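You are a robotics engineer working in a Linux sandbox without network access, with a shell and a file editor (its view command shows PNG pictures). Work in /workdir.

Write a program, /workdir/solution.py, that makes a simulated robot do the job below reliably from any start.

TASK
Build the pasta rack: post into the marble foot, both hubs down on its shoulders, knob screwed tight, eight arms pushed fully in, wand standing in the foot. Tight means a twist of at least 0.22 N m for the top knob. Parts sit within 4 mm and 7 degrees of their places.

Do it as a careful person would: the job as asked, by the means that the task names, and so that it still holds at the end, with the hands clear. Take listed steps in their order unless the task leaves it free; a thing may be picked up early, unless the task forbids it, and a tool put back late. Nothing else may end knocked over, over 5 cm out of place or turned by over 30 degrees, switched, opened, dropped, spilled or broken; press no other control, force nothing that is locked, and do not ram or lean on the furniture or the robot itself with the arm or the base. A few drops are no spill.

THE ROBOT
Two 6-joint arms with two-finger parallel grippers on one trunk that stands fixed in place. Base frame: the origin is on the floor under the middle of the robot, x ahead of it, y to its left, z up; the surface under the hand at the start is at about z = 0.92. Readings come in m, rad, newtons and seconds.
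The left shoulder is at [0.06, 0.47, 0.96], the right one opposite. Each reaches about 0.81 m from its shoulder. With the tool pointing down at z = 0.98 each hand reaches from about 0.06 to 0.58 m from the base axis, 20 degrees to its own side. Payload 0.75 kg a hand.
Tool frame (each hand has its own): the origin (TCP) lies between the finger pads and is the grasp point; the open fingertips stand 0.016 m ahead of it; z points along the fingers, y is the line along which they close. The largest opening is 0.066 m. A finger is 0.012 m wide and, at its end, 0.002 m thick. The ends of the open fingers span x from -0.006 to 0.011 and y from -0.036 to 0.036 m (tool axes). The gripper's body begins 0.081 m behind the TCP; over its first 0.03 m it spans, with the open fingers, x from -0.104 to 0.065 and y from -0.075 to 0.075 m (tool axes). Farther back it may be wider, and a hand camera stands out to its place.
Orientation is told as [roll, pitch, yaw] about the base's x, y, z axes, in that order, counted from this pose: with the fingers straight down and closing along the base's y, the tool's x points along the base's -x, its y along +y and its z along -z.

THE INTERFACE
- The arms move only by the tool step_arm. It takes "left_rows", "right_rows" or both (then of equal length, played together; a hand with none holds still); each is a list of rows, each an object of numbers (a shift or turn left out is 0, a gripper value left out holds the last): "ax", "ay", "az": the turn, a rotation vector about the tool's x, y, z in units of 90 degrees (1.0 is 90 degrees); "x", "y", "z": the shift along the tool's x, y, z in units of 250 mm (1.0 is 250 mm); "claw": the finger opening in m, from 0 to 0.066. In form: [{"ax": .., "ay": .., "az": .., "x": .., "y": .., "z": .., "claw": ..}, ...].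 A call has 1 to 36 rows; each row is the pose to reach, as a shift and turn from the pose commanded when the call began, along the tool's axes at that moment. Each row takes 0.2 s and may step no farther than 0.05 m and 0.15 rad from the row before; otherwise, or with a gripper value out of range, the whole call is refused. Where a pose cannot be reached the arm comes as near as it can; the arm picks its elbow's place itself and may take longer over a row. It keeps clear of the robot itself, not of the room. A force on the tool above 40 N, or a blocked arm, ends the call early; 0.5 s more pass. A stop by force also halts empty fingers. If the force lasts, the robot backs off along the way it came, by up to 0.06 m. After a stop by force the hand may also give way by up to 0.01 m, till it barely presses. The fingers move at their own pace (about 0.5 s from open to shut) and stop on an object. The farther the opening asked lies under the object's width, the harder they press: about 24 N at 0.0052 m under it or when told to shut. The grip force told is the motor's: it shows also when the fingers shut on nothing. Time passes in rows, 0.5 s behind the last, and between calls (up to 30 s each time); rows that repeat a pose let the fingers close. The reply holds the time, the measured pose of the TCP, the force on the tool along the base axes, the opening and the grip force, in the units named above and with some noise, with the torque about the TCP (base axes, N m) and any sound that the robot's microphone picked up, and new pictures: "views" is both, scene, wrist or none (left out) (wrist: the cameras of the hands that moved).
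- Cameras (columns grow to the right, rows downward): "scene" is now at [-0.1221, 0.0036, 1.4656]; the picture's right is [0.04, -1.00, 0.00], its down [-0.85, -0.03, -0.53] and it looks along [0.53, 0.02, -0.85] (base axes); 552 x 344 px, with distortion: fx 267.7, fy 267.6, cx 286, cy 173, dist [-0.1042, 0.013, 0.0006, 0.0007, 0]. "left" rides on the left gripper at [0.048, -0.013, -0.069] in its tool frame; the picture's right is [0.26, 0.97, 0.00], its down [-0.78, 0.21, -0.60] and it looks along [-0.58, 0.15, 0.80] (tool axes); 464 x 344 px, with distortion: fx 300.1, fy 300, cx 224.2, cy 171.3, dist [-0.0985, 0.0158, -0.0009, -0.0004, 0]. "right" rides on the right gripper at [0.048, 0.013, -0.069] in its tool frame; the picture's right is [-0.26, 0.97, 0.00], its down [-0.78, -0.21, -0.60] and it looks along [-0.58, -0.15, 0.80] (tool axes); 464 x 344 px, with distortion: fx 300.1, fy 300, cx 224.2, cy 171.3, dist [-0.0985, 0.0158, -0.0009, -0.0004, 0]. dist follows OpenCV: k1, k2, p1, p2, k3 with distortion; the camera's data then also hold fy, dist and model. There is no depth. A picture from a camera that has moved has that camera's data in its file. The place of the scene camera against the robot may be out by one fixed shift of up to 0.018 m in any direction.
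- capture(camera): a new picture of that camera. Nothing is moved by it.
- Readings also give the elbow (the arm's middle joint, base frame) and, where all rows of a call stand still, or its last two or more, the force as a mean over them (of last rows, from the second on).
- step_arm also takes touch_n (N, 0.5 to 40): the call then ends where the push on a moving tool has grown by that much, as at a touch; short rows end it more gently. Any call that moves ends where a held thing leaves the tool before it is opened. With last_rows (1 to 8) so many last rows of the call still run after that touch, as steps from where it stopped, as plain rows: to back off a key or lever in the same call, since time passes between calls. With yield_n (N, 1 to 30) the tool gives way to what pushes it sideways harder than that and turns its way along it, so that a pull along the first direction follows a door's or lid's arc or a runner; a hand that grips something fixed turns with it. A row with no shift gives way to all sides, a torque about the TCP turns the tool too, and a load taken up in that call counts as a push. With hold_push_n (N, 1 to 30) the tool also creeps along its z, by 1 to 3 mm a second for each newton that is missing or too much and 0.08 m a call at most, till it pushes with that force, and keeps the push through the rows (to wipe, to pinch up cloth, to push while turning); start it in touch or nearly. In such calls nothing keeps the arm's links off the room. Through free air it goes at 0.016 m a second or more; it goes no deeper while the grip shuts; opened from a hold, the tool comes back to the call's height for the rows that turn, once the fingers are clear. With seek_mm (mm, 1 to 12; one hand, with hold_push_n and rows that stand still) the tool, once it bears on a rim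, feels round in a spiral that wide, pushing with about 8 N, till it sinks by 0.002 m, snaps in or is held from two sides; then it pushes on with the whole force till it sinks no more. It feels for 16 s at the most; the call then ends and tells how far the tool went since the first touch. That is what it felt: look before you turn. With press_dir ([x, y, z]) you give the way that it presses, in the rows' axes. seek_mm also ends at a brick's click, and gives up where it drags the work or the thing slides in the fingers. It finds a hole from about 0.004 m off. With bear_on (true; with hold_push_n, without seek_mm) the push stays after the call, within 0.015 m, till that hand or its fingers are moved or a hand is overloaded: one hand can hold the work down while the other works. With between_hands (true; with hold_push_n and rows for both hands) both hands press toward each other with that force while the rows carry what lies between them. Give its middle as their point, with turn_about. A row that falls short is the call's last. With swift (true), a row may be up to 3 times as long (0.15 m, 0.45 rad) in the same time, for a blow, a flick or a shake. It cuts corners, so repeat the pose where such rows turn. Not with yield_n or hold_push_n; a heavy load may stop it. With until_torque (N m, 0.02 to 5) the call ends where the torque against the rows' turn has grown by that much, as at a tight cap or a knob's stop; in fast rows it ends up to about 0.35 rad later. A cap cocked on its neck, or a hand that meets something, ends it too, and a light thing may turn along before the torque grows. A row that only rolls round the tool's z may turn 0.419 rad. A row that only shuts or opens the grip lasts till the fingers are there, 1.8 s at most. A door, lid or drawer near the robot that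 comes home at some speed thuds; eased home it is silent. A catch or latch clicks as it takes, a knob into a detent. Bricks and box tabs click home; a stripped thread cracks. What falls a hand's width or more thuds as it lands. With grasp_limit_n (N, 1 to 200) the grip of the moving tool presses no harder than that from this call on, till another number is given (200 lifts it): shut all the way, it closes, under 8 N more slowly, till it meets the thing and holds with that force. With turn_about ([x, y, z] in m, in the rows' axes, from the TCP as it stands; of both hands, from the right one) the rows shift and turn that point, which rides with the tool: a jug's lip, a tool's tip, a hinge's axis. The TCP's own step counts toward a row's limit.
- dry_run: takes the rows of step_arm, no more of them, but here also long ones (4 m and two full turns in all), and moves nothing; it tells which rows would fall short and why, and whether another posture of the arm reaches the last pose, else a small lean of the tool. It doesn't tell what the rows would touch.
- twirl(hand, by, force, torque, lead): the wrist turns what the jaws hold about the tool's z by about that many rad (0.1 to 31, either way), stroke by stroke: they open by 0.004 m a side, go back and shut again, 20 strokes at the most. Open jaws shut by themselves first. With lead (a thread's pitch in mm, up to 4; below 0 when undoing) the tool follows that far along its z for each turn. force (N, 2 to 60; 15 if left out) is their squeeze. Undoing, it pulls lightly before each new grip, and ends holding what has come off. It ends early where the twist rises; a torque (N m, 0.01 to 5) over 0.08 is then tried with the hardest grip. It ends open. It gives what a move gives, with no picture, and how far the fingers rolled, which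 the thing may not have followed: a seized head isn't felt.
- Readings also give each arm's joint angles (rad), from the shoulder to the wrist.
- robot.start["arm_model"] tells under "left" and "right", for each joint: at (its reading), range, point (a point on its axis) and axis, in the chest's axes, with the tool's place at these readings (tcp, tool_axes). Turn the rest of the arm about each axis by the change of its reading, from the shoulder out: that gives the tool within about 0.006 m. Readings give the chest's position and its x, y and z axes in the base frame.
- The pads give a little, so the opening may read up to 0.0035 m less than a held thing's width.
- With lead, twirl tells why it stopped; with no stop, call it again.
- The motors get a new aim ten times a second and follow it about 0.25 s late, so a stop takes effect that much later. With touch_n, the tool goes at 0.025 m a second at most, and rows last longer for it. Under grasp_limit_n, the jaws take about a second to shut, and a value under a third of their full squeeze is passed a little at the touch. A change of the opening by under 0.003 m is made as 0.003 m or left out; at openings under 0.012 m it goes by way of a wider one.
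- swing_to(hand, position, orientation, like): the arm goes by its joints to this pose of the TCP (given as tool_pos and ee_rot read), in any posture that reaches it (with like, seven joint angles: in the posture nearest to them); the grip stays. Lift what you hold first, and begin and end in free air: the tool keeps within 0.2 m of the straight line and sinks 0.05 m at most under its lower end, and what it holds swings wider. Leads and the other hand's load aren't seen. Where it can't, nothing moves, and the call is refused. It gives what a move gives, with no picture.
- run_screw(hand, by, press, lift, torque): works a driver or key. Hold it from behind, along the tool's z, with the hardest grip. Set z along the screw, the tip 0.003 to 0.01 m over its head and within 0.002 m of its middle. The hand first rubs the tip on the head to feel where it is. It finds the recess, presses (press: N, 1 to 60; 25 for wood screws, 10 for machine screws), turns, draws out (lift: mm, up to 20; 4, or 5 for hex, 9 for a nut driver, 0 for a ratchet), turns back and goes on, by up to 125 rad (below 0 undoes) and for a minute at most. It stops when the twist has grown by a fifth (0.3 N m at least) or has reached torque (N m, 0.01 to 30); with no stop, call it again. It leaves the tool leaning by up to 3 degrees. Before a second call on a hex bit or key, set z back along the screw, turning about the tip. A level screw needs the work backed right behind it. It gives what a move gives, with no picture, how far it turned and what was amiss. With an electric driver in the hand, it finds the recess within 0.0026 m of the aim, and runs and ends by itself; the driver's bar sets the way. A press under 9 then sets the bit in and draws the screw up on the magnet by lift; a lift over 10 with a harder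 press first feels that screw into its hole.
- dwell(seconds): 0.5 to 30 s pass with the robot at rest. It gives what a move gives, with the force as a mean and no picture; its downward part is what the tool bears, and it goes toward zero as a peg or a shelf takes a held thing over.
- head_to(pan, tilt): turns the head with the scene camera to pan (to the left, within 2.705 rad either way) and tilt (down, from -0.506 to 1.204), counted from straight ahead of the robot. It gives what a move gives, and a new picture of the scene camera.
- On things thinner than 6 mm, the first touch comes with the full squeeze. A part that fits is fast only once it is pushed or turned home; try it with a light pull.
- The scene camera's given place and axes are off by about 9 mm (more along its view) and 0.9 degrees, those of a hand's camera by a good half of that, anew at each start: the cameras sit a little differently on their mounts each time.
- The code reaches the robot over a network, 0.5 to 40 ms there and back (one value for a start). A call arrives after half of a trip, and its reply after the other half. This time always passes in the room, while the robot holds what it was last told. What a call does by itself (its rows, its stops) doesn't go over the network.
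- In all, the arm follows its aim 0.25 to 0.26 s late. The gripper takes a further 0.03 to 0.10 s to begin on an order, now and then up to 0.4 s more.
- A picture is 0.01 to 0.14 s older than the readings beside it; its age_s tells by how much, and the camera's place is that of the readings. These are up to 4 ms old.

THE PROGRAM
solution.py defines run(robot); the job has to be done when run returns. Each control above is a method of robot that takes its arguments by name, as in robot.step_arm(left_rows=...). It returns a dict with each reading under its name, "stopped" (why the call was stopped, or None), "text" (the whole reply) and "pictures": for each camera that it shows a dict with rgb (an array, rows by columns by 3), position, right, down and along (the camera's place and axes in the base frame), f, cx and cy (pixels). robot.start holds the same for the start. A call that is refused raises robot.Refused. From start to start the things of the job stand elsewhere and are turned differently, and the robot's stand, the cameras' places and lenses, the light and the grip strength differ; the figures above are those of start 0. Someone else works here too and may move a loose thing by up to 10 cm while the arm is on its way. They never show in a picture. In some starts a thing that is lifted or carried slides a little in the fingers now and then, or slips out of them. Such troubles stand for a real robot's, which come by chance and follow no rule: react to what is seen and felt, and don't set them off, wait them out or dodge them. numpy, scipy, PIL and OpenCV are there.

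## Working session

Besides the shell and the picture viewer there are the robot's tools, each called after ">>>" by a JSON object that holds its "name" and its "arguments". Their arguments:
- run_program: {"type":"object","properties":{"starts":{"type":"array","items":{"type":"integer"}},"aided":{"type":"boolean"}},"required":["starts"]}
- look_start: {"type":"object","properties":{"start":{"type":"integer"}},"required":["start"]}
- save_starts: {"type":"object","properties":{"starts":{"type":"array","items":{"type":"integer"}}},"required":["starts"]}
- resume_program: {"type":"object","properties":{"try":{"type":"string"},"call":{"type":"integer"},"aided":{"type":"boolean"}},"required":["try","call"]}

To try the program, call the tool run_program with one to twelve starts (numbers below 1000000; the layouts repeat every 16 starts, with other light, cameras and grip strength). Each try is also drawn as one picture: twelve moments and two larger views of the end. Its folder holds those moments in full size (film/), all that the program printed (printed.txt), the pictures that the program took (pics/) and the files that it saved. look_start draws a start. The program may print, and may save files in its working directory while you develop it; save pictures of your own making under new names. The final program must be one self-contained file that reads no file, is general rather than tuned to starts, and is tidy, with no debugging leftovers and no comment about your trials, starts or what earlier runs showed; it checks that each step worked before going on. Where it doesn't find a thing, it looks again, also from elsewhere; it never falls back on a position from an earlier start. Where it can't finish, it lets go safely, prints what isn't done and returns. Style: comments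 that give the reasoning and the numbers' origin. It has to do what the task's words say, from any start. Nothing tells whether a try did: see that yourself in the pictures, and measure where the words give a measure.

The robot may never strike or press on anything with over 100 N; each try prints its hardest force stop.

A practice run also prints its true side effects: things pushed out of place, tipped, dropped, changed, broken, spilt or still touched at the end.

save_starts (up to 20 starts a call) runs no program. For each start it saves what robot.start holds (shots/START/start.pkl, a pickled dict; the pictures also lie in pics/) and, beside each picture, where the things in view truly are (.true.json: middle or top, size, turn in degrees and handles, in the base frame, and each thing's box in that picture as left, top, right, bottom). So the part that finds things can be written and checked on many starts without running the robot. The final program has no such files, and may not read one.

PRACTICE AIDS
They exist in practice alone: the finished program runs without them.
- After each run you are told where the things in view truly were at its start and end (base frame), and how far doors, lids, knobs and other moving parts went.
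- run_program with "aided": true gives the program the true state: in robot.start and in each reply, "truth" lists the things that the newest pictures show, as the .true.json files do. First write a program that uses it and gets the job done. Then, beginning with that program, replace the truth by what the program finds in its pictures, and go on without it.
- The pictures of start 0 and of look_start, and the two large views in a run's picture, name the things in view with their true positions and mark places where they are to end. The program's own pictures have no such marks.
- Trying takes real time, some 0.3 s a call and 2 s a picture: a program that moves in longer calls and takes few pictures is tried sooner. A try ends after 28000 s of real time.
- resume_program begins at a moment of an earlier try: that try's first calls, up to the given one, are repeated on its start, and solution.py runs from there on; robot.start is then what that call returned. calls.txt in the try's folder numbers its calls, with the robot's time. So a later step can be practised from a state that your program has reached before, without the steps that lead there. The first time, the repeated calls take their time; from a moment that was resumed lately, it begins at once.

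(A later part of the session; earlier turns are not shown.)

>>> {"name": "run_program", "arguments": {"starts": [98,99,100,101,102,103,104,105,106,107,108,109]}}

```text
start 98: the program ran to its end; ended at 3925 s after 2145 calls; force stops 1, the hardest at 40 N; side effects: none; picture: runs/032_start98/film.png
truly, at the start (base frame, m): marble foot middle [0.43, -0.031, 0.937], turned -97.0 degrees; rack post middle [0.34, 0.305, 0.933], turned 91.0 degrees; pale hub middle [0.534, 0.288, 0.935], turned 118.0 degrees; dark hub middle [0.453, 0.123, 0.935], turned -26.0 degrees; rack arm middle [0.44, -0.158, 0.941], turned 5.0 degrees; rack arm middle [0.443, -0.191, 0.941], turned 5.0 degrees; rack arm middle [0.445, -0.224, 0.941], turned 5.0 degrees; rack arm middle [0.448, -0.257, 0.941], turned 5.0 degrees; rack arm middle [0.451, -0.29, 0.941], turned 5.0 degrees; rack arm middle [0.453, -0.323, 0.941], turned 5.0 degrees; rack arm middle [0.456, -0.356, 0.941], turned 5.0 degrees; rack arm middle [0.459, -0.388, 0.941], turned 5.0 degrees; red wand middle [0.454, -0.422, 0.941], turned -85.0 degrees; top knob middle [0.4, 0.45, 0.939], turned -165.0 degrees; notched rest middle [0.451, -0.291, 0.93], turned -85.0 degrees; water jug middle [0.67, -0.32, 1.0], turned -90.0 degrees
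truly, at the end (base frame, m): marble foot middle [0.43, -0.031, 0.937], turned -97.0 degrees; rack post middle [0.429, -0.031, 1.091], turned 83.0 degrees; pale hub middle [0.429, -0.032, 1.162], turned 83.0 degrees; dark hub middle [0.429, -0.032, 1.227], turned -143.0 degrees; rack arm middle [0.495, 0.019, 1.224], turned 37.0 degrees; rack arm middle [0.44, 0.05, 1.159], turned 82.0 degrees; rack arm middle [0.379, 0.035, 1.223], turned -53.0 degrees; rack arm middle [0.48, -0.097, 1.224], turned 128.0 degrees; rack arm middle [0.347, -0.022, 1.158], turned -7.0 degrees; rack arm middle [0.419, -0.114, 1.159], turned 83.0 degrees; rack arm middle [0.362, -0.081, 1.223], turned 37.0 degrees; red wand middle [0.372, -0.077, 1.008], turned 114.0 degrees; top knob middle [0.429, -0.031, 1.261], turned 43.0 degrees; notched rest middle [0.451, -0.289, 0.93], turned -86.0 degrees; teapot middle [0.21, -0.83, 0.979], turned 180.0 degrees; tumbler middle [0.63, -0.46, 0.968], turned 176.0 degrees
truly, parts that move: kitchen scale tare button slides from 0 (shut) to 2 (open) mm: -0 at the start, -0 to -0 on the way, -0 at the end; peninsula top drawer slides from 0 (shut) to 395 (open) mm: 0 at the start, 0 to 0 on the way, 0 at the end
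The knob held against 0.37 N m.
Setback: the rod 5 has slipped out of the fingers.
Setback: the left arm was stopped: out of reach.
Setback: the rod 8 has come out a little.
Setback: the right arm was stopped: stopped in row 4 (right hand): the force on the tool passed its limit at 40 N (the readings are from after the stop); the commanded pose is now the measured one.
Setback: the rod 1 has come out a little.

start 99: the program ran to its end; ended at 2817 s after 1508 calls; force stops 0; side effects: none; picture: runs/032_start99/film.png
truly, at the start (base frame, m): marble foot middle [0.398, -0.013, 0.937], turned 94.0 degrees; rack post middle [0.297, 0.311, 0.933], turned 93.0 degrees; pale hub middle [0.384, 0.218, 0.935], turned -87.0 degrees; dark hub middle [0.488, 0.145, 0.935], turned -85.0 degrees; rack arm middle [0.327, -0.145, 0.941], turned 14.0 degrees; rack arm middle [0.335, -0.177, 0.941], turned 14.0 degrees; rack arm middle [0.343, -0.209, 0.941], turned 14.0 degrees; rack arm middle [0.351, -0.241, 0.941], turned 14.0 degrees; rack arm middle [0.358, -0.273, 0.941], turned 14.0 degrees; rack arm middle [0.366, -0.305, 0.941], turned 14.0 degrees; rack arm middle [0.374, -0.337, 0.941], turned 14.0 degrees; rack arm middle [0.382, -0.369, 0.941], turned 14.0 degrees; red wand middle [0.383, -0.403, 0.941], turned -76.0 degrees; top knob middle [0.407, 0.318, 0.939], turned -77.0 degrees; notched rest middle [0.359, -0.274, 0.93], turned -76.0 degrees; water jug middle [0.62, -0.32, 1.0], turned -90.0 degrees
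truly, at the end (base frame, m): marble foot middle [0.398, -0.013, 0.937], turned 94.0 degrees; rack post middle [0.398, -0.013, 1.091], turned 94.0 degrees; pale hub middle [0.399, -0.012, 1.162], turned -176.0 degrees; dark hub middle [0.399, -0.013, 1.227], turned 139.0 degrees; rack arm middle [0.452, 0.05, 1.223], turned 50.0 degrees; rack arm middle [0.481, -0.007, 1.159], turned -177.0 degrees; rack arm middle [0.392, 0.07, 1.159], turned -85.0 degrees; rack arm middle [0.461, -0.067, 1.224], turned -41.0 degrees; rack arm middle [0.337, 0.042, 1.224], turned 139.0 degrees; rack arm middle [0.405, -0.095, 1.159], turned 94.0 degrees; rack arm middle [0.316, -0.019, 1.159], turned -176.0 degrees; rack arm middle [0.344, -0.075, 1.224], turned -132.0 degrees; red wand middle [0.446, 0.043, 1.008], turned 35.0 degrees; top knob middle [0.398, -0.013, 1.261], turned -166.0 degrees; notched rest middle [0.359, -0.274, 0.93], turned -76.0 degrees; tumbler middle [0.58, -0.46, 0.968], turned 176.0 degrees
truly, parts that move: kitchen scale tare button slides from 0 (shut) to 2 (open) mm: -0 at the start, -0 to -0 on the way, -0 at the end; peninsula top drawer slides from 0 (shut) to 395 (open) mm: 0 at the start, 0 to 0 on the way, 0 at the end
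Setback: the left arm cannot go straight to its goal.
The knob held against 0.41 N m.

start 100: the program ran to its end; ended at 2962 s after 1649 calls; force stops 0; side effects: none; picture: runs/032_start100/film.png
truly, at the start (base frame, m): marble foot middle [0.379, 0.002, 0.937], turned 97.0 degrees; rack post middle [0.319, 0.319, 0.933], turned 85.0 degrees; pale hub middle [0.486, 0.302, 0.935], turned 163.0 degrees; dark hub middle [0.482, 0.173, 0.935], turned -100.0 degrees; rack arm middle [0.38, -0.155, 0.941], turned 7.0 degrees; rack arm middle [0.384, -0.187, 0.941], turned 7.0 degrees; rack arm middle [0.388, -0.22, 0.941], turned 7.0 degrees; rack arm middle [0.392, -0.253, 0.941], turned 7.0 degrees; rack arm middle [0.396, -0.286, 0.941], turned 7.0 degrees; rack arm middle [0.4, -0.318, 0.941], turned 7.0 degrees; rack arm middle [0.405, -0.351, 0.941], turned 7.0 degrees; rack arm middle [0.409, -0.384, 0.941], turned 7.0 degrees; red wand middle [0.406, -0.418, 0.941], turned -83.0 degrees; top knob middle [0.43, 0.398, 0.939], turned -128.0 degrees; notched rest middle [0.396, -0.287, 0.93], turned -83.0 degrees; water jug middle [0.62, -0.32, 1.0], turned -90.0 degrees
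truly, at the end (base frame, m): marble foot middle [0.379, 0.002, 0.937], turned 97.0 degrees; rack post middle [0.379, 0.002, 1.091], turned 98.0 degrees; pale hub middle [0.379, 0.002, 1.162], turned 6.0 degrees; dark hub middle [0.379, 0.003, 1.227], turned -38.0 degrees; rack arm middle [0.429, 0.069, 1.223], turned -127.0 degrees; rack arm middle [0.37, 0.085, 1.159], turned -83.0 degrees; rack arm middle [0.446, -0.046, 1.224], turned -37.0 degrees; rack arm middle [0.314, 0.053, 1.224], turned 143.0 degrees; rack arm middle [0.387, -0.08, 1.159], turned 96.0 degrees; rack arm middle [0.297, -0.009, 1.159], turned -172.0 degrees; rack arm middle [0.329, -0.064, 1.223], turned -126.0 degrees; red wand middle [0.424, 0.06, 1.008], turned -5.0 degrees; top knob middle [0.379, 0.002, 1.261], turned 97.0 degrees; notched rest middle [0.396, -0.286, 0.93], turned -83.0 degrees; tumbler middle [0.58, -0.46, 0.968], turned 176.0 degrees; cup middle [0.584, -0.59, 0.957], turned 180.0 degrees
truly, parts that move: kitchen scale tare button slides from 0 (shut) to 2 (open) mm: -0 at the start, -0 to -0 on the way, -0 at the end; peninsula top drawer slides from 0 (shut) to 395 (open) mm: 0 at the start, 0 to 0 on the way, 0 at the end; peninsula second drawer slides from 0 (shut) to 395 (open) mm: 0 at the start, 0 to 0 on the way, 0 at the end
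The knob held against 0.32 N m.

start 101: the program ran to its end; ended at 2974 s after 1622 calls; force stops 0; side effects: none; picture: runs/032_start101/film.png
truly, at the start (base frame, m): marble foot middle [0.403, 0.007, 0.937], turned -155.0 degrees; rack post middle [0.289, 0.315, 0.933], turned 88.0 degrees; pale hub middle [0.473, 0.335, 0.935], turned 13.0 degrees; dark hub middle [0.383, 0.193, 0.935], turned 69.0 degrees; rack arm middle [0.419, -0.201, 0.941], turned -5.0 degrees; rack arm middle [0.416, -0.234, 0.941], turned -5.0 degrees; rack arm middle [0.413, -0.267, 0.941], turned -5.0 degrees; rack arm middle [0.41, -0.3, 0.941], turned -5.0 degrees; rack arm middle [0.407, -0.333, 0.941], turned -5.0 degrees; rack arm middle [0.404, -0.366, 0.941], turned -5.0 degrees; rack arm middle [0.402, -0.398, 0.941], turned -5.0 degrees; rack arm middle [0.399, -0.431, 0.941], turned -5.0 degrees; red wand middle [0.388, -0.463, 0.941], turned -95.0 degrees; top knob middle [0.476, 0.436, 0.939], turned -114.0 degrees; notched rest middle [0.407, -0.334, 0.93], turned -95.0 degrees; water jug middle [0.62, -0.32, 1.0], turned -90.0 degrees
truly, at the end (base frame, m): marble foot middle [0.403, 0.007, 0.937], turned -155.0 degrees; rack post middle [0.403, 0.007, 1.091], turned 115.0 degrees; pale hub middle [0.404, 0.007, 1.162], turned -155.0 degrees; dark hub middle [0.403, 0.007, 1.227], turned 70.0 degrees; rack arm middle [0.432, 0.085, 1.224], turned -110.0 degrees; rack arm middle [0.479, 0.04, 1.159], turned 23.0 degrees; rack arm middle [0.481, -0.022, 1.224], turned -21.0 degrees; rack arm middle [0.368, 0.082, 1.159], turned 116.0 degrees; rack arm middle [0.438, -0.068, 1.158], turned 115.0 degrees; rack arm middle [0.326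, 0.037, 1.223], turned -22.0 degrees; rack arm middle [0.374, -0.07, 1.224], turned 69.0 degrees; rack arm middle [0.329, -0.028, 1.159], turned -155.0 degrees; red wand middle [0.335, 0.033, 1.008], turned -103.0 degrees; top knob middle [0.403, 0.007, 1.261], turned -118.0 degrees; notched rest middle [0.407, -0.333, 0.93], turned -95.0 degrees; tumbler middle [0.58, -0.46, 0.968], turned 176.0 degrees
truly, parts that move: peninsula top drawer slides from 0 (shut) to 395 (open) mm: 0 at the start, 0 to 0 on the way, 0 at the end; kitchen scale tare button slides from 0 (shut) to 2 (open) mm: -0 at the start, -0 to -0 on the way, -0 at the end; nutcracker lever turns from -4 (shut) to 100 (open) degrees: 100 at the start, 100 to 100 on the way, 100 at the end
The knob held against 0.29 N m.

start 102: the program ran to its end; ended at 2346 s after 1331 calls; force stops 0; side effects: none; picture: runs/032_start102/film.png
truly, at the start (base frame, m): marble foot middle [0.42, 0.0, 0.937], turned 86.0 degrees; rack post middle [0.3, 0.23, 0.933], turned 91.0 degrees; pale hub middle [0.432, 0.473, 0.935], turned 110.0 degrees; dark hub middle [0.394, 0.289, 0.935], turned -40.0 degrees; rack arm middle [0.392, -0.179, 0.941], turned 1.0 degrees; rack arm middle [0.393, -0.212, 0.941], turned 1.0 degrees; rack arm middle [0.394, -0.245, 0.941], turned 1.0 degrees; rack arm middle [0.395, -0.278, 0.941], turned 1.0 degrees; rack arm middle [0.395, -0.311, 0.941], turned 1.0 degrees; rack arm middle [0.396, -0.344, 0.941], turned 1.0 degrees; rack arm middle [0.397, -0.377, 0.941], turned 1.0 degrees; rack arm middle [0.397, -0.41, 0.941], turned 1.0 degrees; red wand middle [0.391, -0.443, 0.941], turned -89.0 degrees; top knob middle [0.459, 0.386,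 0.939], turned 163.0 degrees; notched rest middle [0.395, -0.312, 0.93], turned -89.0 degrees; water jug middle [0.62, -0.32, 1.0], turned -90.0 degrees
truly, at the end (base frame, m): marble foot middle [0.42, 0.0, 0.937], turned 86.0 degrees; rack post middle [0.42, 0.0, 1.091], turned 86.0 degrees; pale hub middle [0.42, 0.001, 1.162], turned -94.0 degrees; dark hub middle [0.42, 0.001, 1.227], turned -49.0 degrees; rack arm middle [0.483, 0.054, 1.224], turned -140.0 degrees; rack arm middle [0.425, 0.084, 1.159], turned 86.0 degrees; rack arm middle [0.502, -0.005, 1.159], turned 176.0 degrees; rack arm middle [0.366, 0.063, 1.223], turned 130.0 degrees; rack arm middle [0.475, -0.062, 1.223], turned -48.0 degrees; rack arm middle [0.337, 0.006, 1.158], turned -4.0 degrees; rack arm middle [0.413, -0.082, 1.159], turned -94.0 degrees; rack arm middle [0.357, -0.053, 1.223], turned 41.0 degrees; red wand middle [0.475, 0.048, 1.008], turned 6.0 degrees; top knob middle [0.42, 0.0, 1.261], turned 67.0 degrees; notched rest middle [0.395, -0.311, 0.93], turned -89.0 degrees; tumbler middle [0.58, -0.46, 0.968], turned 176.0 degrees
truly, parts that move: kitchen scale tare button slides from 0 (shut) to 2 (open) mm: -0 at the start, -0 to -0 on the way, -0 at the end; peninsula top drawer slides from 0 (shut) to 395 (open) mm: 0 at the start, 0 to 0 on the way, 0 at the end
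The knob held against 0.45 N m.

start 103: the program ran to its end; ended at 3571 s after 1847 calls; force stops 0; side effects: none; picture: runs/032_start103/film.png
truly, at the start (base frame, m): marble foot middle [0.366, -0.008, 0.937], turned 102.0 degrees; rack post middle [0.297, 0.309, 0.933], turned 88.0 degrees; pale hub middle [0.387, 0.202, 0.935], turned -54.0 degrees; dark hub middle [0.491, 0.185, 0.935], turned -177.0 degrees; rack arm middle [0.386, -0.183, 0.941], turned -10.0 degrees; rack arm middle [0.381, -0.216, 0.941], turned -10.0 degrees; rack arm middle [0.375, -0.249, 0.941], turned -10.0 degrees; rack arm middle [0.37, -0.281, 0.941], turned -10.0 degrees; rack arm middle [0.364, -0.314, 0.941], turned -10.0 degrees; rack arm middle [0.359, -0.346, 0.941], turned -10.0 degrees; rack arm middle [0.353, -0.379, 0.941], turned -10.0 degrees; rack arm middle [0.348, -0.411, 0.941], turned -10.0 degrees; red wand middle [0.335, -0.442, 0.941], turned -100.0 degrees; top knob middle [0.494, 0.308, 0.939], turned -174.0 degrees; notched rest middle [0.364, -0.315, 0.93], turned -100.0 degrees; water jug middle [0.62, -0.32, 1.0], turned -90.0 degrees
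truly, at the end (base frame, m): marble foot middle [0.366, -0.008, 0.937], turned 102.0 degrees; rack post middle [0.366, -0.008, 1.091], turned 101.0 degrees; pale hub middle [0.365, -0.008, 1.162], turned 101.0 degrees; dark hub middle [0.366, -0.008, 1.227], turned 56.0 degrees; rack arm middle [0.413, 0.061, 1.224], turned 56.0 degrees; rack arm middle [0.447, 0.008, 1.159], turned 11.0 degrees; rack arm middle [0.348, 0.073, 1.159], turned -77.0 degrees; rack arm middle [0.435, -0.055, 1.224], turned -34.0 degrees; rack arm middle [0.299, 0.04, 1.224], turned -36.0 degrees; rack arm middle [0.381, -0.089, 1.158], turned -79.0 degrees; rack arm middle [0.284, -0.025, 1.158], turned -168.0 degrees; rack arm middle [0.32, -0.077, 1.224], turned 57.0 degrees; red wand middle [0.406, 0.054, 1.008], turned 34.0 degrees; top knob middle [0.366, -0.008, 1.261], turned 83.0 degrees; notched rest middle [0.364, -0.313, 0.93], turned -100.0 degrees; tumbler middle [0.58, -0.46, 0.968], turned 176.0 degrees
truly, parts that move: kitchen scale tare button slides from 0 (shut) to 2 (open) mm: -0 at the start, -0 to -0 on the way, -0 at the end; peninsula top drawer slides from 0 (shut) to 395 (open) mm: 0 at the start, 0 to 0 on the way, 0 at the end; peninsula second drawer slides from 0 (shut) to 395 (open) mm: 0 at the start, 0 to 0 on the way, 0 at the end
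The knob held against 0.39 N m.
Setback: the rod 3 does not show in its seat.
Setback: the rod 2 has come out a little.

start 104: the program ran to its end; ended at 3169 s after 1700 calls; force stops 0; side effects: none; picture: runs/032_start104/film.png
truly, at the start (base frame, m): marble foot middle [0.403, 0.011, 0.937], turned -69.0 degrees; rack post middle [0.302, 0.287, 0.933], turned 91.0 degrees; pale hub middle [0.432, 0.311, 0.935], turned -174.0 degrees; dark hub middle [0.385, 0.193, 0.935], turned -180.0 degrees; rack arm middle [0.444, -0.143, 0.941], turned -2.0 degrees; rack arm middle [0.443, -0.176, 0.941], turned -2.0 degrees; rack arm middle [0.441, -0.209, 0.941], turned -2.0 degrees; rack arm middle [0.44, -0.242, 0.941], turned -2.0 degrees; rack arm middle [0.439, -0.275, 0.941], turned -2.0 degrees; rack arm middle [0.438, -0.308, 0.941], turned -2.0 degrees; rack arm middle [0.436, -0.341, 0.941], turned -2.0 degrees; rack arm middle [0.435, -0.374, 0.941], turned -2.0 degrees; red wand middle [0.426, -0.406, 0.941], turned -92.0 degrees; top knob middle [0.434, 0.397, 0.939], turned -131.0 degrees; notched rest middle [0.439, -0.276, 0.93], turned -92.0 degrees; water jug middle [0.62, -0.32, 1.0], turned -90.0 degrees
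truly, at the end (base frame, m): marble foot middle [0.403, 0.011, 0.937], turned -69.0 degrees; rack post middle [0.403, 0.011, 1.091], turned 110.0 degrees; pale hub middle [0.403, 0.011, 1.162], turned -70.0 degrees; dark hub middle [0.403, 0.011, 1.227], turned -25.0 degrees; rack arm middle [0.438, 0.086, 1.224], turned -115.0 degrees; rack arm middle [0.481, 0.039, 1.159], turned -160.0 degrees; rack arm middle [0.375, 0.089, 1.159], turned 109.0 degrees; rack arm middle [0.478, -0.023, 1.223], turned -24.0 degrees; rack arm middle [0.328, 0.046, 1.224], turned -25.0 degrees; rack arm middle [0.43, -0.067, 1.159], turned 109.0 degrees; rack arm middle [0.325, -0.017, 1.158], turned 20.0 degrees; rack arm middle [0.368, -0.064, 1.223], turned 65.0 degrees; red wand middle [0.373, -0.056, 1.008], turned -18.0 degrees; top knob middle [0.403, 0.011, 1.261], turned 80.0 degrees; notched rest middle [0.439, -0.275, 0.93], turned -92.0 degrees; tumbler middle [0.58, -0.46, 0.968], turned 176.0 degrees
truly, parts that move: kitchen scale tare button slides from 0 (shut) to 2 (open) mm: -0 at the start, -0 to -0 on the way, -0 at the end; peninsula top drawer slides from 0 (shut) to 395 (open) mm: 0 at the start, 0 to 0 on the way, 0 at the end
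Setback: the knob has turned in the fingers.
The knob held against 0.41 N m.
Setback: the rod 1 has come out a little.
Setback: the rod 1 is not where it was.

start 105: the program ran to its end; ended at 2652 s after 1540 calls; force stops 0; side effects: none; picture: runs/032_start105/film.png
truly, at the start (base frame, m): marble foot middle [0.415, -0.002, 0.937], turned -157.0 degrees; rack post middle [0.296, 0.293, 0.933], turned 94.0 degrees; pale hub middle [0.471, 0.302, 0.935], turned 33.0 degrees; dark hub middle [0.39, 0.179, 0.935], turned 103.0 degrees; rack arm middle [0.363, -0.167, 0.941], turned -3.0 degrees; rack arm middle [0.361, -0.2, 0.941], turned -3.0 degrees; rack arm middle [0.359, -0.233, 0.941], turned -3.0 degrees; rack arm middle [0.358, -0.266, 0.941], turned -3.0 degrees; rack arm middle [0.356, -0.299, 0.941], turned -3.0 degrees; rack arm middle [0.354, -0.332, 0.941], turned -3.0 degrees; rack arm middle [0.352, -0.364, 0.941], turned -3.0 degrees; rack arm middle [0.35, -0.397, 0.941], turned -3.0 degrees; red wand middle [0.341, -0.43, 0.941], turned -93.0 degrees; top knob middle [0.401, 0.41, 0.939], turned 114.0 degrees; notched rest middle [0.356, -0.3, 0.93], turned -93.0 degrees; water jug middle [0.62, -0.32, 1.0], turned -90.0 degrees
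truly, at the end (base frame, m): marble foot middle [0.415, -0.002, 0.937], turned -157.0 degrees; rack post middle [0.415, -0.002, 1.091], turned 112.0 degrees; pale hub middle [0.414, -0.002, 1.162], turned -157.0 degrees; dark hub middle [0.415, -0.002, 1.227], turned -24.0 degrees; rack arm middle [0.449, 0.073, 1.224], turned 66.0 degrees; rack arm middle [0.491, 0.03, 1.159], turned 22.0 degrees; rack arm middle [0.382, 0.074, 1.159], turned 113.0 degrees; rack arm middle [0.49, -0.037, 1.223], turned -25.0 degrees; rack arm middle [0.339, 0.031, 1.224], turned -23.0 degrees; rack arm middle [0.448, -0.078, 1.159], turned 114.0 degrees; rack arm middle [0.338, -0.033, 1.158], turned -158.0 degrees; rack arm middle [0.379, -0.077, 1.223], turned 65.0 degrees; red wand middle [0.347, 0.026, 1.008], turned -105.0 degrees; top knob middle [0.415, -0.002, 1.261], turned -34.0 degrees; notched rest middle [0.356, -0.299, 0.93], turned -93.0 degrees; tumbler middle [0.58, -0.46, 0.968], turned 176.0 degrees
truly, parts that move: kitchen scale tare button slides from 0 (shut) to 2 (open) mm: -0 at the start, -0 to -0 on the way, -0 at the end; nutcracker lever turns from -4 (shut) to 100 (open) degrees: 100 at the start, 100 to 100 on the way, 100 at the end; peninsula top drawer slides from 0 (shut) to 395 (open) mm: 0 at the start, 0 to 0 on the way, 0 at the end
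The knob held against 0.39 N m.

start 106: the program ran to its end; ended at 632 s after 348 calls; force stops 0; side effects: walnut was pushed out of place; walnut was pushed out of place; strawberry was pushed out of place; scale was pushed out of place; picture: runs/032_start106/film.png
truly, at the start (base frame, m): marble foot middle [0.434, -0.027, 0.937], turned 2.0 degrees; rack post middle [0.312, 0.305, 0.933], turned 96.0 degrees; pale hub middle [0.44, 0.281, 0.935], turned 150.0 degrees; dark hub middle [0.422, 0.17, 0.935], turned 117.0 degrees; rack arm middle [0.439, -0.198, 0.941], turned -13.0 degrees; rack arm middle [0.432, -0.23, 0.941], turned -13.0 degrees; rack arm middle [0.424, -0.262, 0.941], turned -13.0 degrees; rack arm middle [0.417, -0.294, 0.941], turned -13.0 degrees; rack arm middle [0.409, -0.326, 0.941], turned -13.0 degrees; rack arm middle [0.402, -0.358, 0.941], turned -13.0 degrees; rack arm middle [0.394, -0.391, 0.941], turned -13.0 degrees; rack arm middle [0.387, -0.423, 0.941], turned -13.0 degrees; red wand middle [0.372, -0.453, 0.941], turned -103.0 degrees; top knob middle [0.496, 0.42, 0.939], turned 4.0 degrees; notched rest middle [0.409, -0.327, 0.93], turned -103.0 degrees; water jug middle [0.62, -0.32, 1.0], turned -90.0 degrees
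truly, at the end (base frame, m): marble foot middle [0.434, -0.027, 0.937], turned 2.0 degrees; rack post middle [0.434, -0.027, 1.091], turned -177.0 degrees; pale hub middle [0.434, -0.026, 1.162], turned 3.0 degrees; dark hub middle [0.434, -0.027, 1.227], turned 49.0 degrees; rack arm middle [0.469, -0.296, 0.943], turned -4.0 degrees; rack arm middle [0.449, -0.317, 0.941], turned -19.0 degrees; rack arm middle [0.438, -0.348, 0.941], turned -19.0 degrees; rack arm middle [0.428, -0.379, 0.941], turned -19.0 degrees; rack arm middle [0.417, -0.41, 0.941], turned -19.0 degrees; rack arm middle [0.406, -0.441, 0.941], turned -19.0 degrees; rack arm middle [0.396, -0.472, 0.941], turned -19.0 degrees; rack arm middle [0.385, -0.504, 0.941], turned -19.0 degrees; red wand middle [0.367, -0.532, 0.941], turned -109.0 degrees; top knob middle [0.655, 0.073, 0.95], turned 62.0 degrees; notched rest middle [0.417, -0.411, 0.93], turned -109.0 degrees; tumbler middle [0.58, -0.46, 0.968], turned 176.0 degrees
truly, parts that move: kitchen scale tare button slides from 0 (shut) to 2 (open) mm: -0 at the start, -0 to -0 on the way, -0 at the end; soda maker gas button slides from 0 (shut) to 7 (open) mm: -0 at the start, -0 to -0 on the way, -0 at the end
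Setback: the post has slipped out of the fingers.
Setback: the knob is not where it was.
Setback: neither hand can take the knob.
Setback: neither hand can take the knob.
Setback: neither hand can take the knob.
Setback: neither hand can take the knob.
Setback: neither hand can take the knob.
Setback: neither hand can take the knob.
Setback: neither hand can take the knob.
Setback: neither hand can take the knob.
Setback: neither hand can take the knob.
Setback: neither hand can take the knob.
Setback: neither hand can take the knob.
Not done: the knob.
Not done: the rod 1.
Not done: the rod 2.
Not done: the rod 3.
Not done: the rod 4.
Not done: the rod 5.
Not done: the rod 6.
Not done: the rod 7.
Not done: the rod 8.
Not done: the wand.

start 107: the program ran to its end; ended at 2192 s after 1207 calls; force stops 0; side effects: none; picture: runs/032_start107/film.png
truly, at the start (base frame, m): marble foot middle [0.417, 0.018, 0.937], turned -106.0 degrees; rack post middle [0.284, 0.304, 0.933], turned 90.0 degrees; pale hub middle [0.451, 0.511, 0.935], turned -52.0 degrees; dark hub middle [0.456, 0.208, 0.935], turned 13.0 degrees; rack arm middle [0.375, -0.126, 0.941], turned 7.0 degrees; rack arm middle [0.379, -0.159, 0.941], turned 7.0 degrees; rack arm middle [0.383, -0.191, 0.941], turned 7.0 degrees; rack arm middle [0.388, -0.224, 0.941], turned 7.0 degrees; rack arm middle [0.392, -0.257, 0.941], turned 7.0 degrees; rack arm middle [0.396, -0.289, 0.941], turned 7.0 degrees; rack arm middle [0.4, -0.322, 0.941], turned 7.0 degrees; rack arm middle [0.404, -0.355, 0.941], turned 7.0 degrees; red wand middle [0.401, -0.389, 0.941], turned -83.0 degrees; top knob middle [0.368, 0.299, 0.939], turned 79.0 degrees; notched rest middle [0.392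, -0.258, 0.93], turned -83.0 degrees; walnut middle [0.58, 0.12, 0.951], turned -168.0 degrees
truly, at the end (base frame, m): marble foot middle [0.417, 0.018, 0.937], turned -107.0 degrees; rack post middle [0.417, 0.018, 1.091], turned 163.0 degrees; pale hub middle [0.417, 0.018, 1.162], turned -107.0 degrees; dark hub middle [0.417, 0.018, 1.227], turned -152.0 degrees; rack arm middle [0.491, 0.055, 1.223], turned 26.0 degrees; rack arm middle [0.442, 0.098, 1.159], turned 73.0 degrees; rack arm middle [0.378, 0.092, 1.223], turned -62.0 degrees; rack arm middle [0.457, -0.054, 1.224], turned 119.0 degrees; rack arm middle [0.338, 0.042, 1.16], turned -17.0 degrees; rack arm middle [0.395, -0.061, 1.159], turned 74.0 degrees; rack arm middle [0.344, -0.02, 1.225], turned 27.0 degrees; red wand middle [0.354, -0.019, 1.009], turned -101.0 degrees; top knob middle [0.417, 0.018, 1.261], turned -31.0 degrees; notched rest middle [0.392, -0.257, 0.93], turned -83.0 degrees; tumbler middle [0.58, -0.46, 0.968], turned 176.0 degrees; cup middle [0.584, -0.59, 0.957], turned 180.0 degrees
truly, parts that move: kitchen scale tare button slides from 0 (shut) to 2 (open) mm: -0 at the start, -0 to -0 on the way, -0 at the end; peninsula top drawer slides from 0 (shut) to 395 (open) mm: 0 at the start, 0 to 0 on the way, 0 at the end
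The knob held against 0.37 N m.

start 108: the program ran to its end; ended at 2820 s after 1602 calls; force stops 0; side effects: none; picture: runs/032_start108/film.png
truly, at the start (base frame, m): marble foot middle [0.463, -0.023, 0.937], turned 82.0 degrees; rack post middle [0.364, 0.267, 0.933], turned 83.0 degrees; pale hub middle [0.527, 0.442, 0.935], turned 54.0 degrees; dark hub middle [0.458, 0.308, 0.935], turned 95.0 degrees; rack arm middle [0.421, -0.219, 0.941], turned 2.0 degrees; rack arm middle [0.422, -0.252, 0.941], turned 2.0 degrees; rack arm middle [0.424, -0.285, 0.941], turned 2.0 degrees; rack arm middle [0.425, -0.318, 0.941], turned 2.0 degrees; rack arm middle [0.427, -0.351, 0.941], turned 2.0 degrees; rack arm middle [0.428, -0.384, 0.941], turned 2.0 degrees; rack arm middle [0.429, -0.417, 0.941], turned 2.0 degrees; rack arm middle [0.431, -0.45, 0.941], turned 2.0 degrees; red wand middle [0.425, -0.483, 0.941], turned -88.0 degrees; top knob middle [0.45, 0.133, 0.939], turned 82.0 degrees; notched rest middle [0.427, -0.352, 0.93], turned -88.0 degrees; orange half middle [0.65, -0.16, 0.951], turned -168.0 degrees
truly, at the end (base frame, m): marble foot middle [0.463, -0.023, 0.937], turned 82.0 degrees; rack post middle [0.463, -0.023, 1.091], turned 82.0 degrees; pale hub middle [0.462, -0.024, 1.162], turned 83.0 degrees; dark hub middle [0.462, -0.024, 1.227], turned -52.0 degrees; rack arm middle [0.528, 0.027, 1.223], turned -142.0 degrees; rack arm middle [0.473, 0.059, 1.159], turned -98.0 degrees; rack arm middle [0.544, -0.033, 1.159], turned -6.0 degrees; rack arm middle [0.412, 0.042, 1.223], turned 127.0 degrees; rack arm middle [0.514, -0.089, 1.223], turned -51.0 degrees; rack arm middle [0.38,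 -0.013, 1.158], turned -6.0 degrees; rack arm middle [0.453, -0.106, 1.159], turned 84.0 degrees; rack arm middle [0.397, -0.075, 1.225], turned 38.0 degrees; red wand middle [0.521, 0.021, 1.008], turned 133.0 degrees; top knob middle [0.463, -0.023, 1.261], turned 68.0 degrees; notched rest middle [0.427, -0.351, 0.93], turned -88.0 degrees; tumbler middle [0.63, -0.51, 0.968], turned 176.0 degrees
truly, parts that move: kitchen scale tare button slides from 0 (shut) to 2 (open) mm: -0 at the start, -0 to -0 on the way, -0 at the end; peninsula top drawer slides from 0 (shut) to 395 (open) mm: 0 at the start, 0 to 0 on the way, 0 at the end
The knob held against 0.34 N m.
Setback: no free way for the right arm.

start 109: the program ran to its end; ended at 2452 s after 1348 calls; force stops 0; side effects: none; picture: runs/032_start109/film.png
truly, at the start (base frame, m): marble foot middle [0.374, -0.008, 0.937], turned 50.0 degrees; rack post middle [0.31, 0.296, 0.933], turned 91.0 degrees; pale hub middle [0.472, 0.341, 0.935], turned -56.0 degrees; dark hub middle [0.472, 0.198, 0.935], turned 172.0 degrees; rack arm middle [0.337, -0.189, 0.941], turned 2.0 degrees; rack arm middle [0.338, -0.222, 0.941], turned 2.0 degrees; rack arm middle [0.339, -0.255, 0.941], turned 2.0 degrees; rack arm middle [0.34, -0.288, 0.941], turned 2.0 degrees; rack arm middle [0.341, -0.321, 0.941], turned 2.0 degrees; rack arm middle [0.342, -0.354, 0.941], turned 2.0 degrees; rack arm middle [0.343, -0.387, 0.941], turned 2.0 degrees; rack arm middle [0.344, -0.42, 0.941], turned 2.0 degrees; red wand middle [0.338, -0.453, 0.941], turned -88.0 degrees; top knob middle [0.62, 0.459, 0.939], turned -32.0 degrees; notched rest middle [0.341, -0.322, 0.93], turned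 -88.0 degrees; water jug middle [0.62, -0.32, 1.0], turned -90.0 degrees
truly, at the end (base frame, m): marble foot middle [0.419, -0.061, 0.937], turned 51.0 degrees; rack post middle [0.419, -0.061, 1.091], turned 142.0 degrees; pale hub middle [0.419, -0.061, 1.162], turned -127.0 degrees; dark hub middle [0.419, -0.061, 1.227], turned -83.0 degrees; rack arm middle [0.47, 0.005, 1.159], turned 52.0 degrees; rack arm middle [0.501, -0.052, 1.224], turned -174.0 degrees; rack arm middle [0.409, 0.021, 1.224], turned -83.0 degrees; rack arm middle [0.485, -0.111, 1.159], turned 143.0 degrees; rack arm middle [0.354, -0.01, 1.158], turned -39.0 degrees; rack arm middle [0.43, -0.143, 1.223], turned 98.0 degrees; rack arm middle [0.337, -0.07, 1.225], turned 6.0 degrees; rack arm middle [0.368, -0.126, 1.159], turned -128.0 degrees; red wand middle [0.493, -0.053, 1.008], turned -41.0 degrees; top knob middle [0.419, -0.061, 1.261], turned -130.0 degrees; notched rest middle [0.341, -0.319, 0.93], turned -88.0 degrees; tumbler middle [0.58, -0.46, 0.968], turned 176.0 degrees
truly, parts that move: kitchen scale tare button slides from 0 (shut) to 2 (open) mm: -0 at the start, -0 to -0 on the way, -0 at the end; peninsula top drawer slides from 0 (shut) to 395 (open) mm: 0 at the start, 0 to 0 on the way, 0 at the end
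Setback: the foot is not where it was.
The knob held against 0.45 N m.
Setback: the right arm was stopped: out of reach.
```

View /workdir/runs/032_start106/film.png

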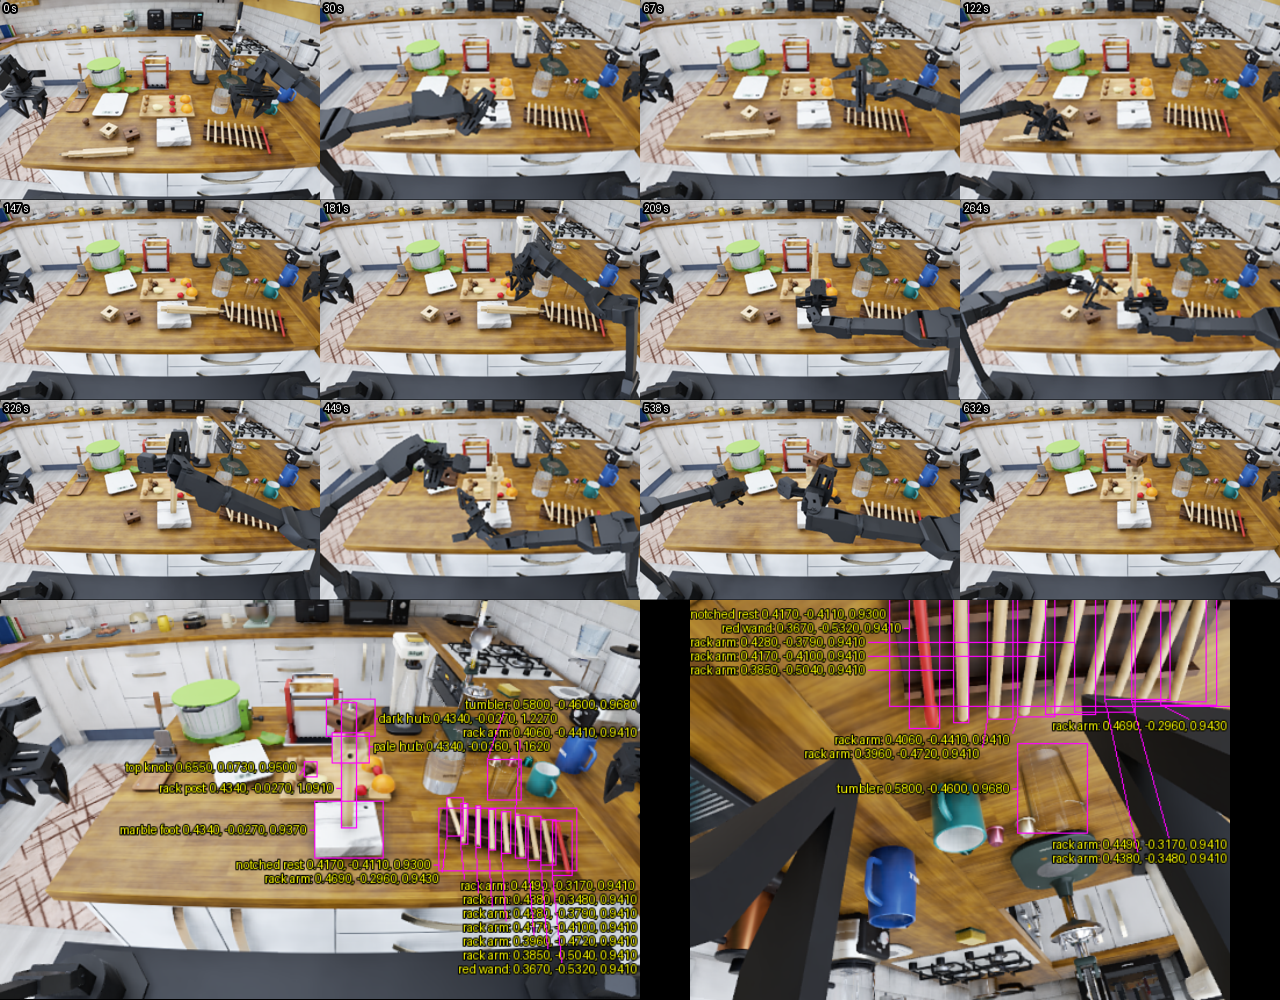

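```bash
cd /workdir && ls runs/032_start106 runs/032_start106/film && ls runs/032_start106/pics | grep png | tail -40 | tr '\n' ' ' && sed -n 280,350p runs/032_start106/calls.txt | cut -c1-200
```

```text
runs/032_start106:
calls.txt
film
film.png
pics
printed.txt
solution.py

runs/032_start106/film:
00_0s.png
01_30s.png
02_67s.png
03_122s.png
04_147s.png
05_181s.png
06_209s.png
07_264s.png
08_326s.png
09_449s.png
10_538s.png
11_632s.png
128_left.png 135_right.png 137_right.png 141_scene.png 143_left.png 145_left.png 156_left.png 158_right.png 176_scene.png 178_left.png 180_left.png 183_left.png 187_left.png 189_left.png 200_left.png 202_left.png 210_left.png 214_left.png 229_left.png 242_left.png 248_right.png 252_scene.png 254_left.png 256_left.png 269_left.png 272_right.png 285_scene.png 287_left.png 292_left.png 309_left.png 312_left.png 320_left.png 328_left.png 335_right.png 339_scene.png 341_left.png 346_scene.png 349_left.png 351_left.png 355_left.png 280 502.8 s step_arm
281 505.6 s step_arm
282 505.7 s capture
283 506.8 s step_arm
284 507.7 s step_arm
285 508.7 s step_arm
286 509.6 s step_arm
287 510.7 s step_arm
288 511.7 s step_arm
289 512.6 s step_arm
290 512.6 s capture
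291 514.0 s step_arm
292 515.1 s step_arm
293 516.5 s step_arm
294 517.4 s step_arm
295 518.3 s step_arm
296 519.2 s step_arm
297 520.4 s step_arm
298 520.4 s capture
299 521.5 s step_arm
300 523.3 s step_arm
301 525.2 s step_arm
302 526.5 s step_arm
303 529.1 s step_arm
304 529.1 s capture
305 530.4 s step_arm
306 531.5 s step_arm
307 537.6 s step_arm
308 537.6 s capture
309 538.7 s step_arm
310 538.8 s capture
311 540.2 s step_arm
312 541.3 s step_arm
313 545.3 s step_arm
314 551.4 s step_arm
315 551.4 s capture
316 565.0 s step_arm
317 566.1 s step_arm
318 566.1 s capture
319 580.3 s step_arm
320 580.3 s capture
321 588.3 s step_arm
322 595.4 s step_arm
323 595.4 s capture
324 596.8 s step_arm
325 597.9 s step_arm
326 599.1 s step_arm
327 600.2 s step_arm
328 601.4 s step_arm
329 602.5 s step_arm
330 603.7 s step_arm
331 604.9 s step_arm
332 606.1 s step_arm
333 607.2 s step_arm
334 608.4 s step_arm
335 609.5 s step_arm
336 610.7 s step_arm
337 611.8 s step_arm
338 613.0 s step_arm
339 614.2 s step_arm
340 615.4 s step_arm
341 616.5 s step_arm
342 617.7 s step_arm
343 618.8 s step_arm
344 620.0 s step_arm
345 621.1 s step_arm
346 628.9 s step_arm
347 630.8 s step_arm
348 632.4 s step_arm
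```

```bash
cd /workdir && sed -n 40,95p runs/032_start106/calls.txt | tr '\n' ';' ; ls runs/032_start106/pics | grep png | sort -n | head -40 | tr '\n' ' '; python3 - <<'E'
import cv2,numpy as np
a=[cv2.imread(f'runs/032_start106/film/{n}.png') for n in ('03_122s','04_147s')]
print(a[0].shape)
a=[cv2.resize(x,None,fx=2,fy=2,interpolation=cv2.INTER_CUBIC) for x in a]
cv2.imwrite('tmp/a.png',np.vstack(a))
E
```

```text
40 118.9 s step_arm;41 120.2 s step_arm;42 121.5 s step_arm;43 122.4 s step_arm;44 124.2 s step_arm;45 124.2 s capture;46 128.3 s step_arm;47 136.1 s step_arm;48 136.8 s step_arm;49 139.0 s step_arm;50 140.1 s step_arm;51 145.5 s step_arm;52 147.0 s step_arm;53 147.0 s capture;54 158.2 s step_arm;55 159.3 s step_arm;56 159.3 s capture;57 170.8 s step_arm;58 173.1 s step_arm;59 173.1 s capture;60 177.9 s step_arm;61 177.9 s capture;62 180.8 s step_arm;63 180.9 s capture;64 185.9 s step_arm;65 186.0 s capture;66 187.2 s step_arm;67 188.1 s step_arm;68 189.0 s step_arm;69 190.4 s step_arm;70 191.9 s step_arm;71 192.8 s step_arm;72 193.8 s step_arm;73 195.5 s step_arm;74 195.5 s capture;75 201.2 s step_arm;76 208.8 s step_arm;77 208.8 s capture;78 216.8 s step_arm;79 216.8 s capture;80 223.0 s step_arm;81 223.0 s capture;82 224.2 s step_arm;83 225.1 s step_arm;84 230.0 s step_arm;85 230.0 s capture;86 231.0 s step_arm;87 231.9 s step_arm;88 232.8 s step_arm;89 233.8 s step_arm;90 234.7 s step_arm;91 235.7 s step_arm;92 236.7 s step_arm;93 237.8 s step_arm;94 238.7 s step_arm;95 239.7 s step_arm;000_left.png 000_right.png 000_scene.png 005_scene.png 008_scene.png 011_left.png 014_left.png 016_left.png 020_left.png 023_left.png 027_right.png 031_right.png 035_right.png 039_right.png 043_right.png 047_scene.png 049_left.png 056_scene.png 066_scene.png 070_right.png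 074_right.png 076_right.png 079_scene.png 081_right.png 091_scene.png 095_scene.png 097_left.png 100_left.png 104_left.png 118_left.png 128_left.png 135_right.png 137_right.png 141_scene.png 143_left.png 145_left.png 156_left.png 158_right.png 176_scene.png 178_left.png (400, 640, 3)
```

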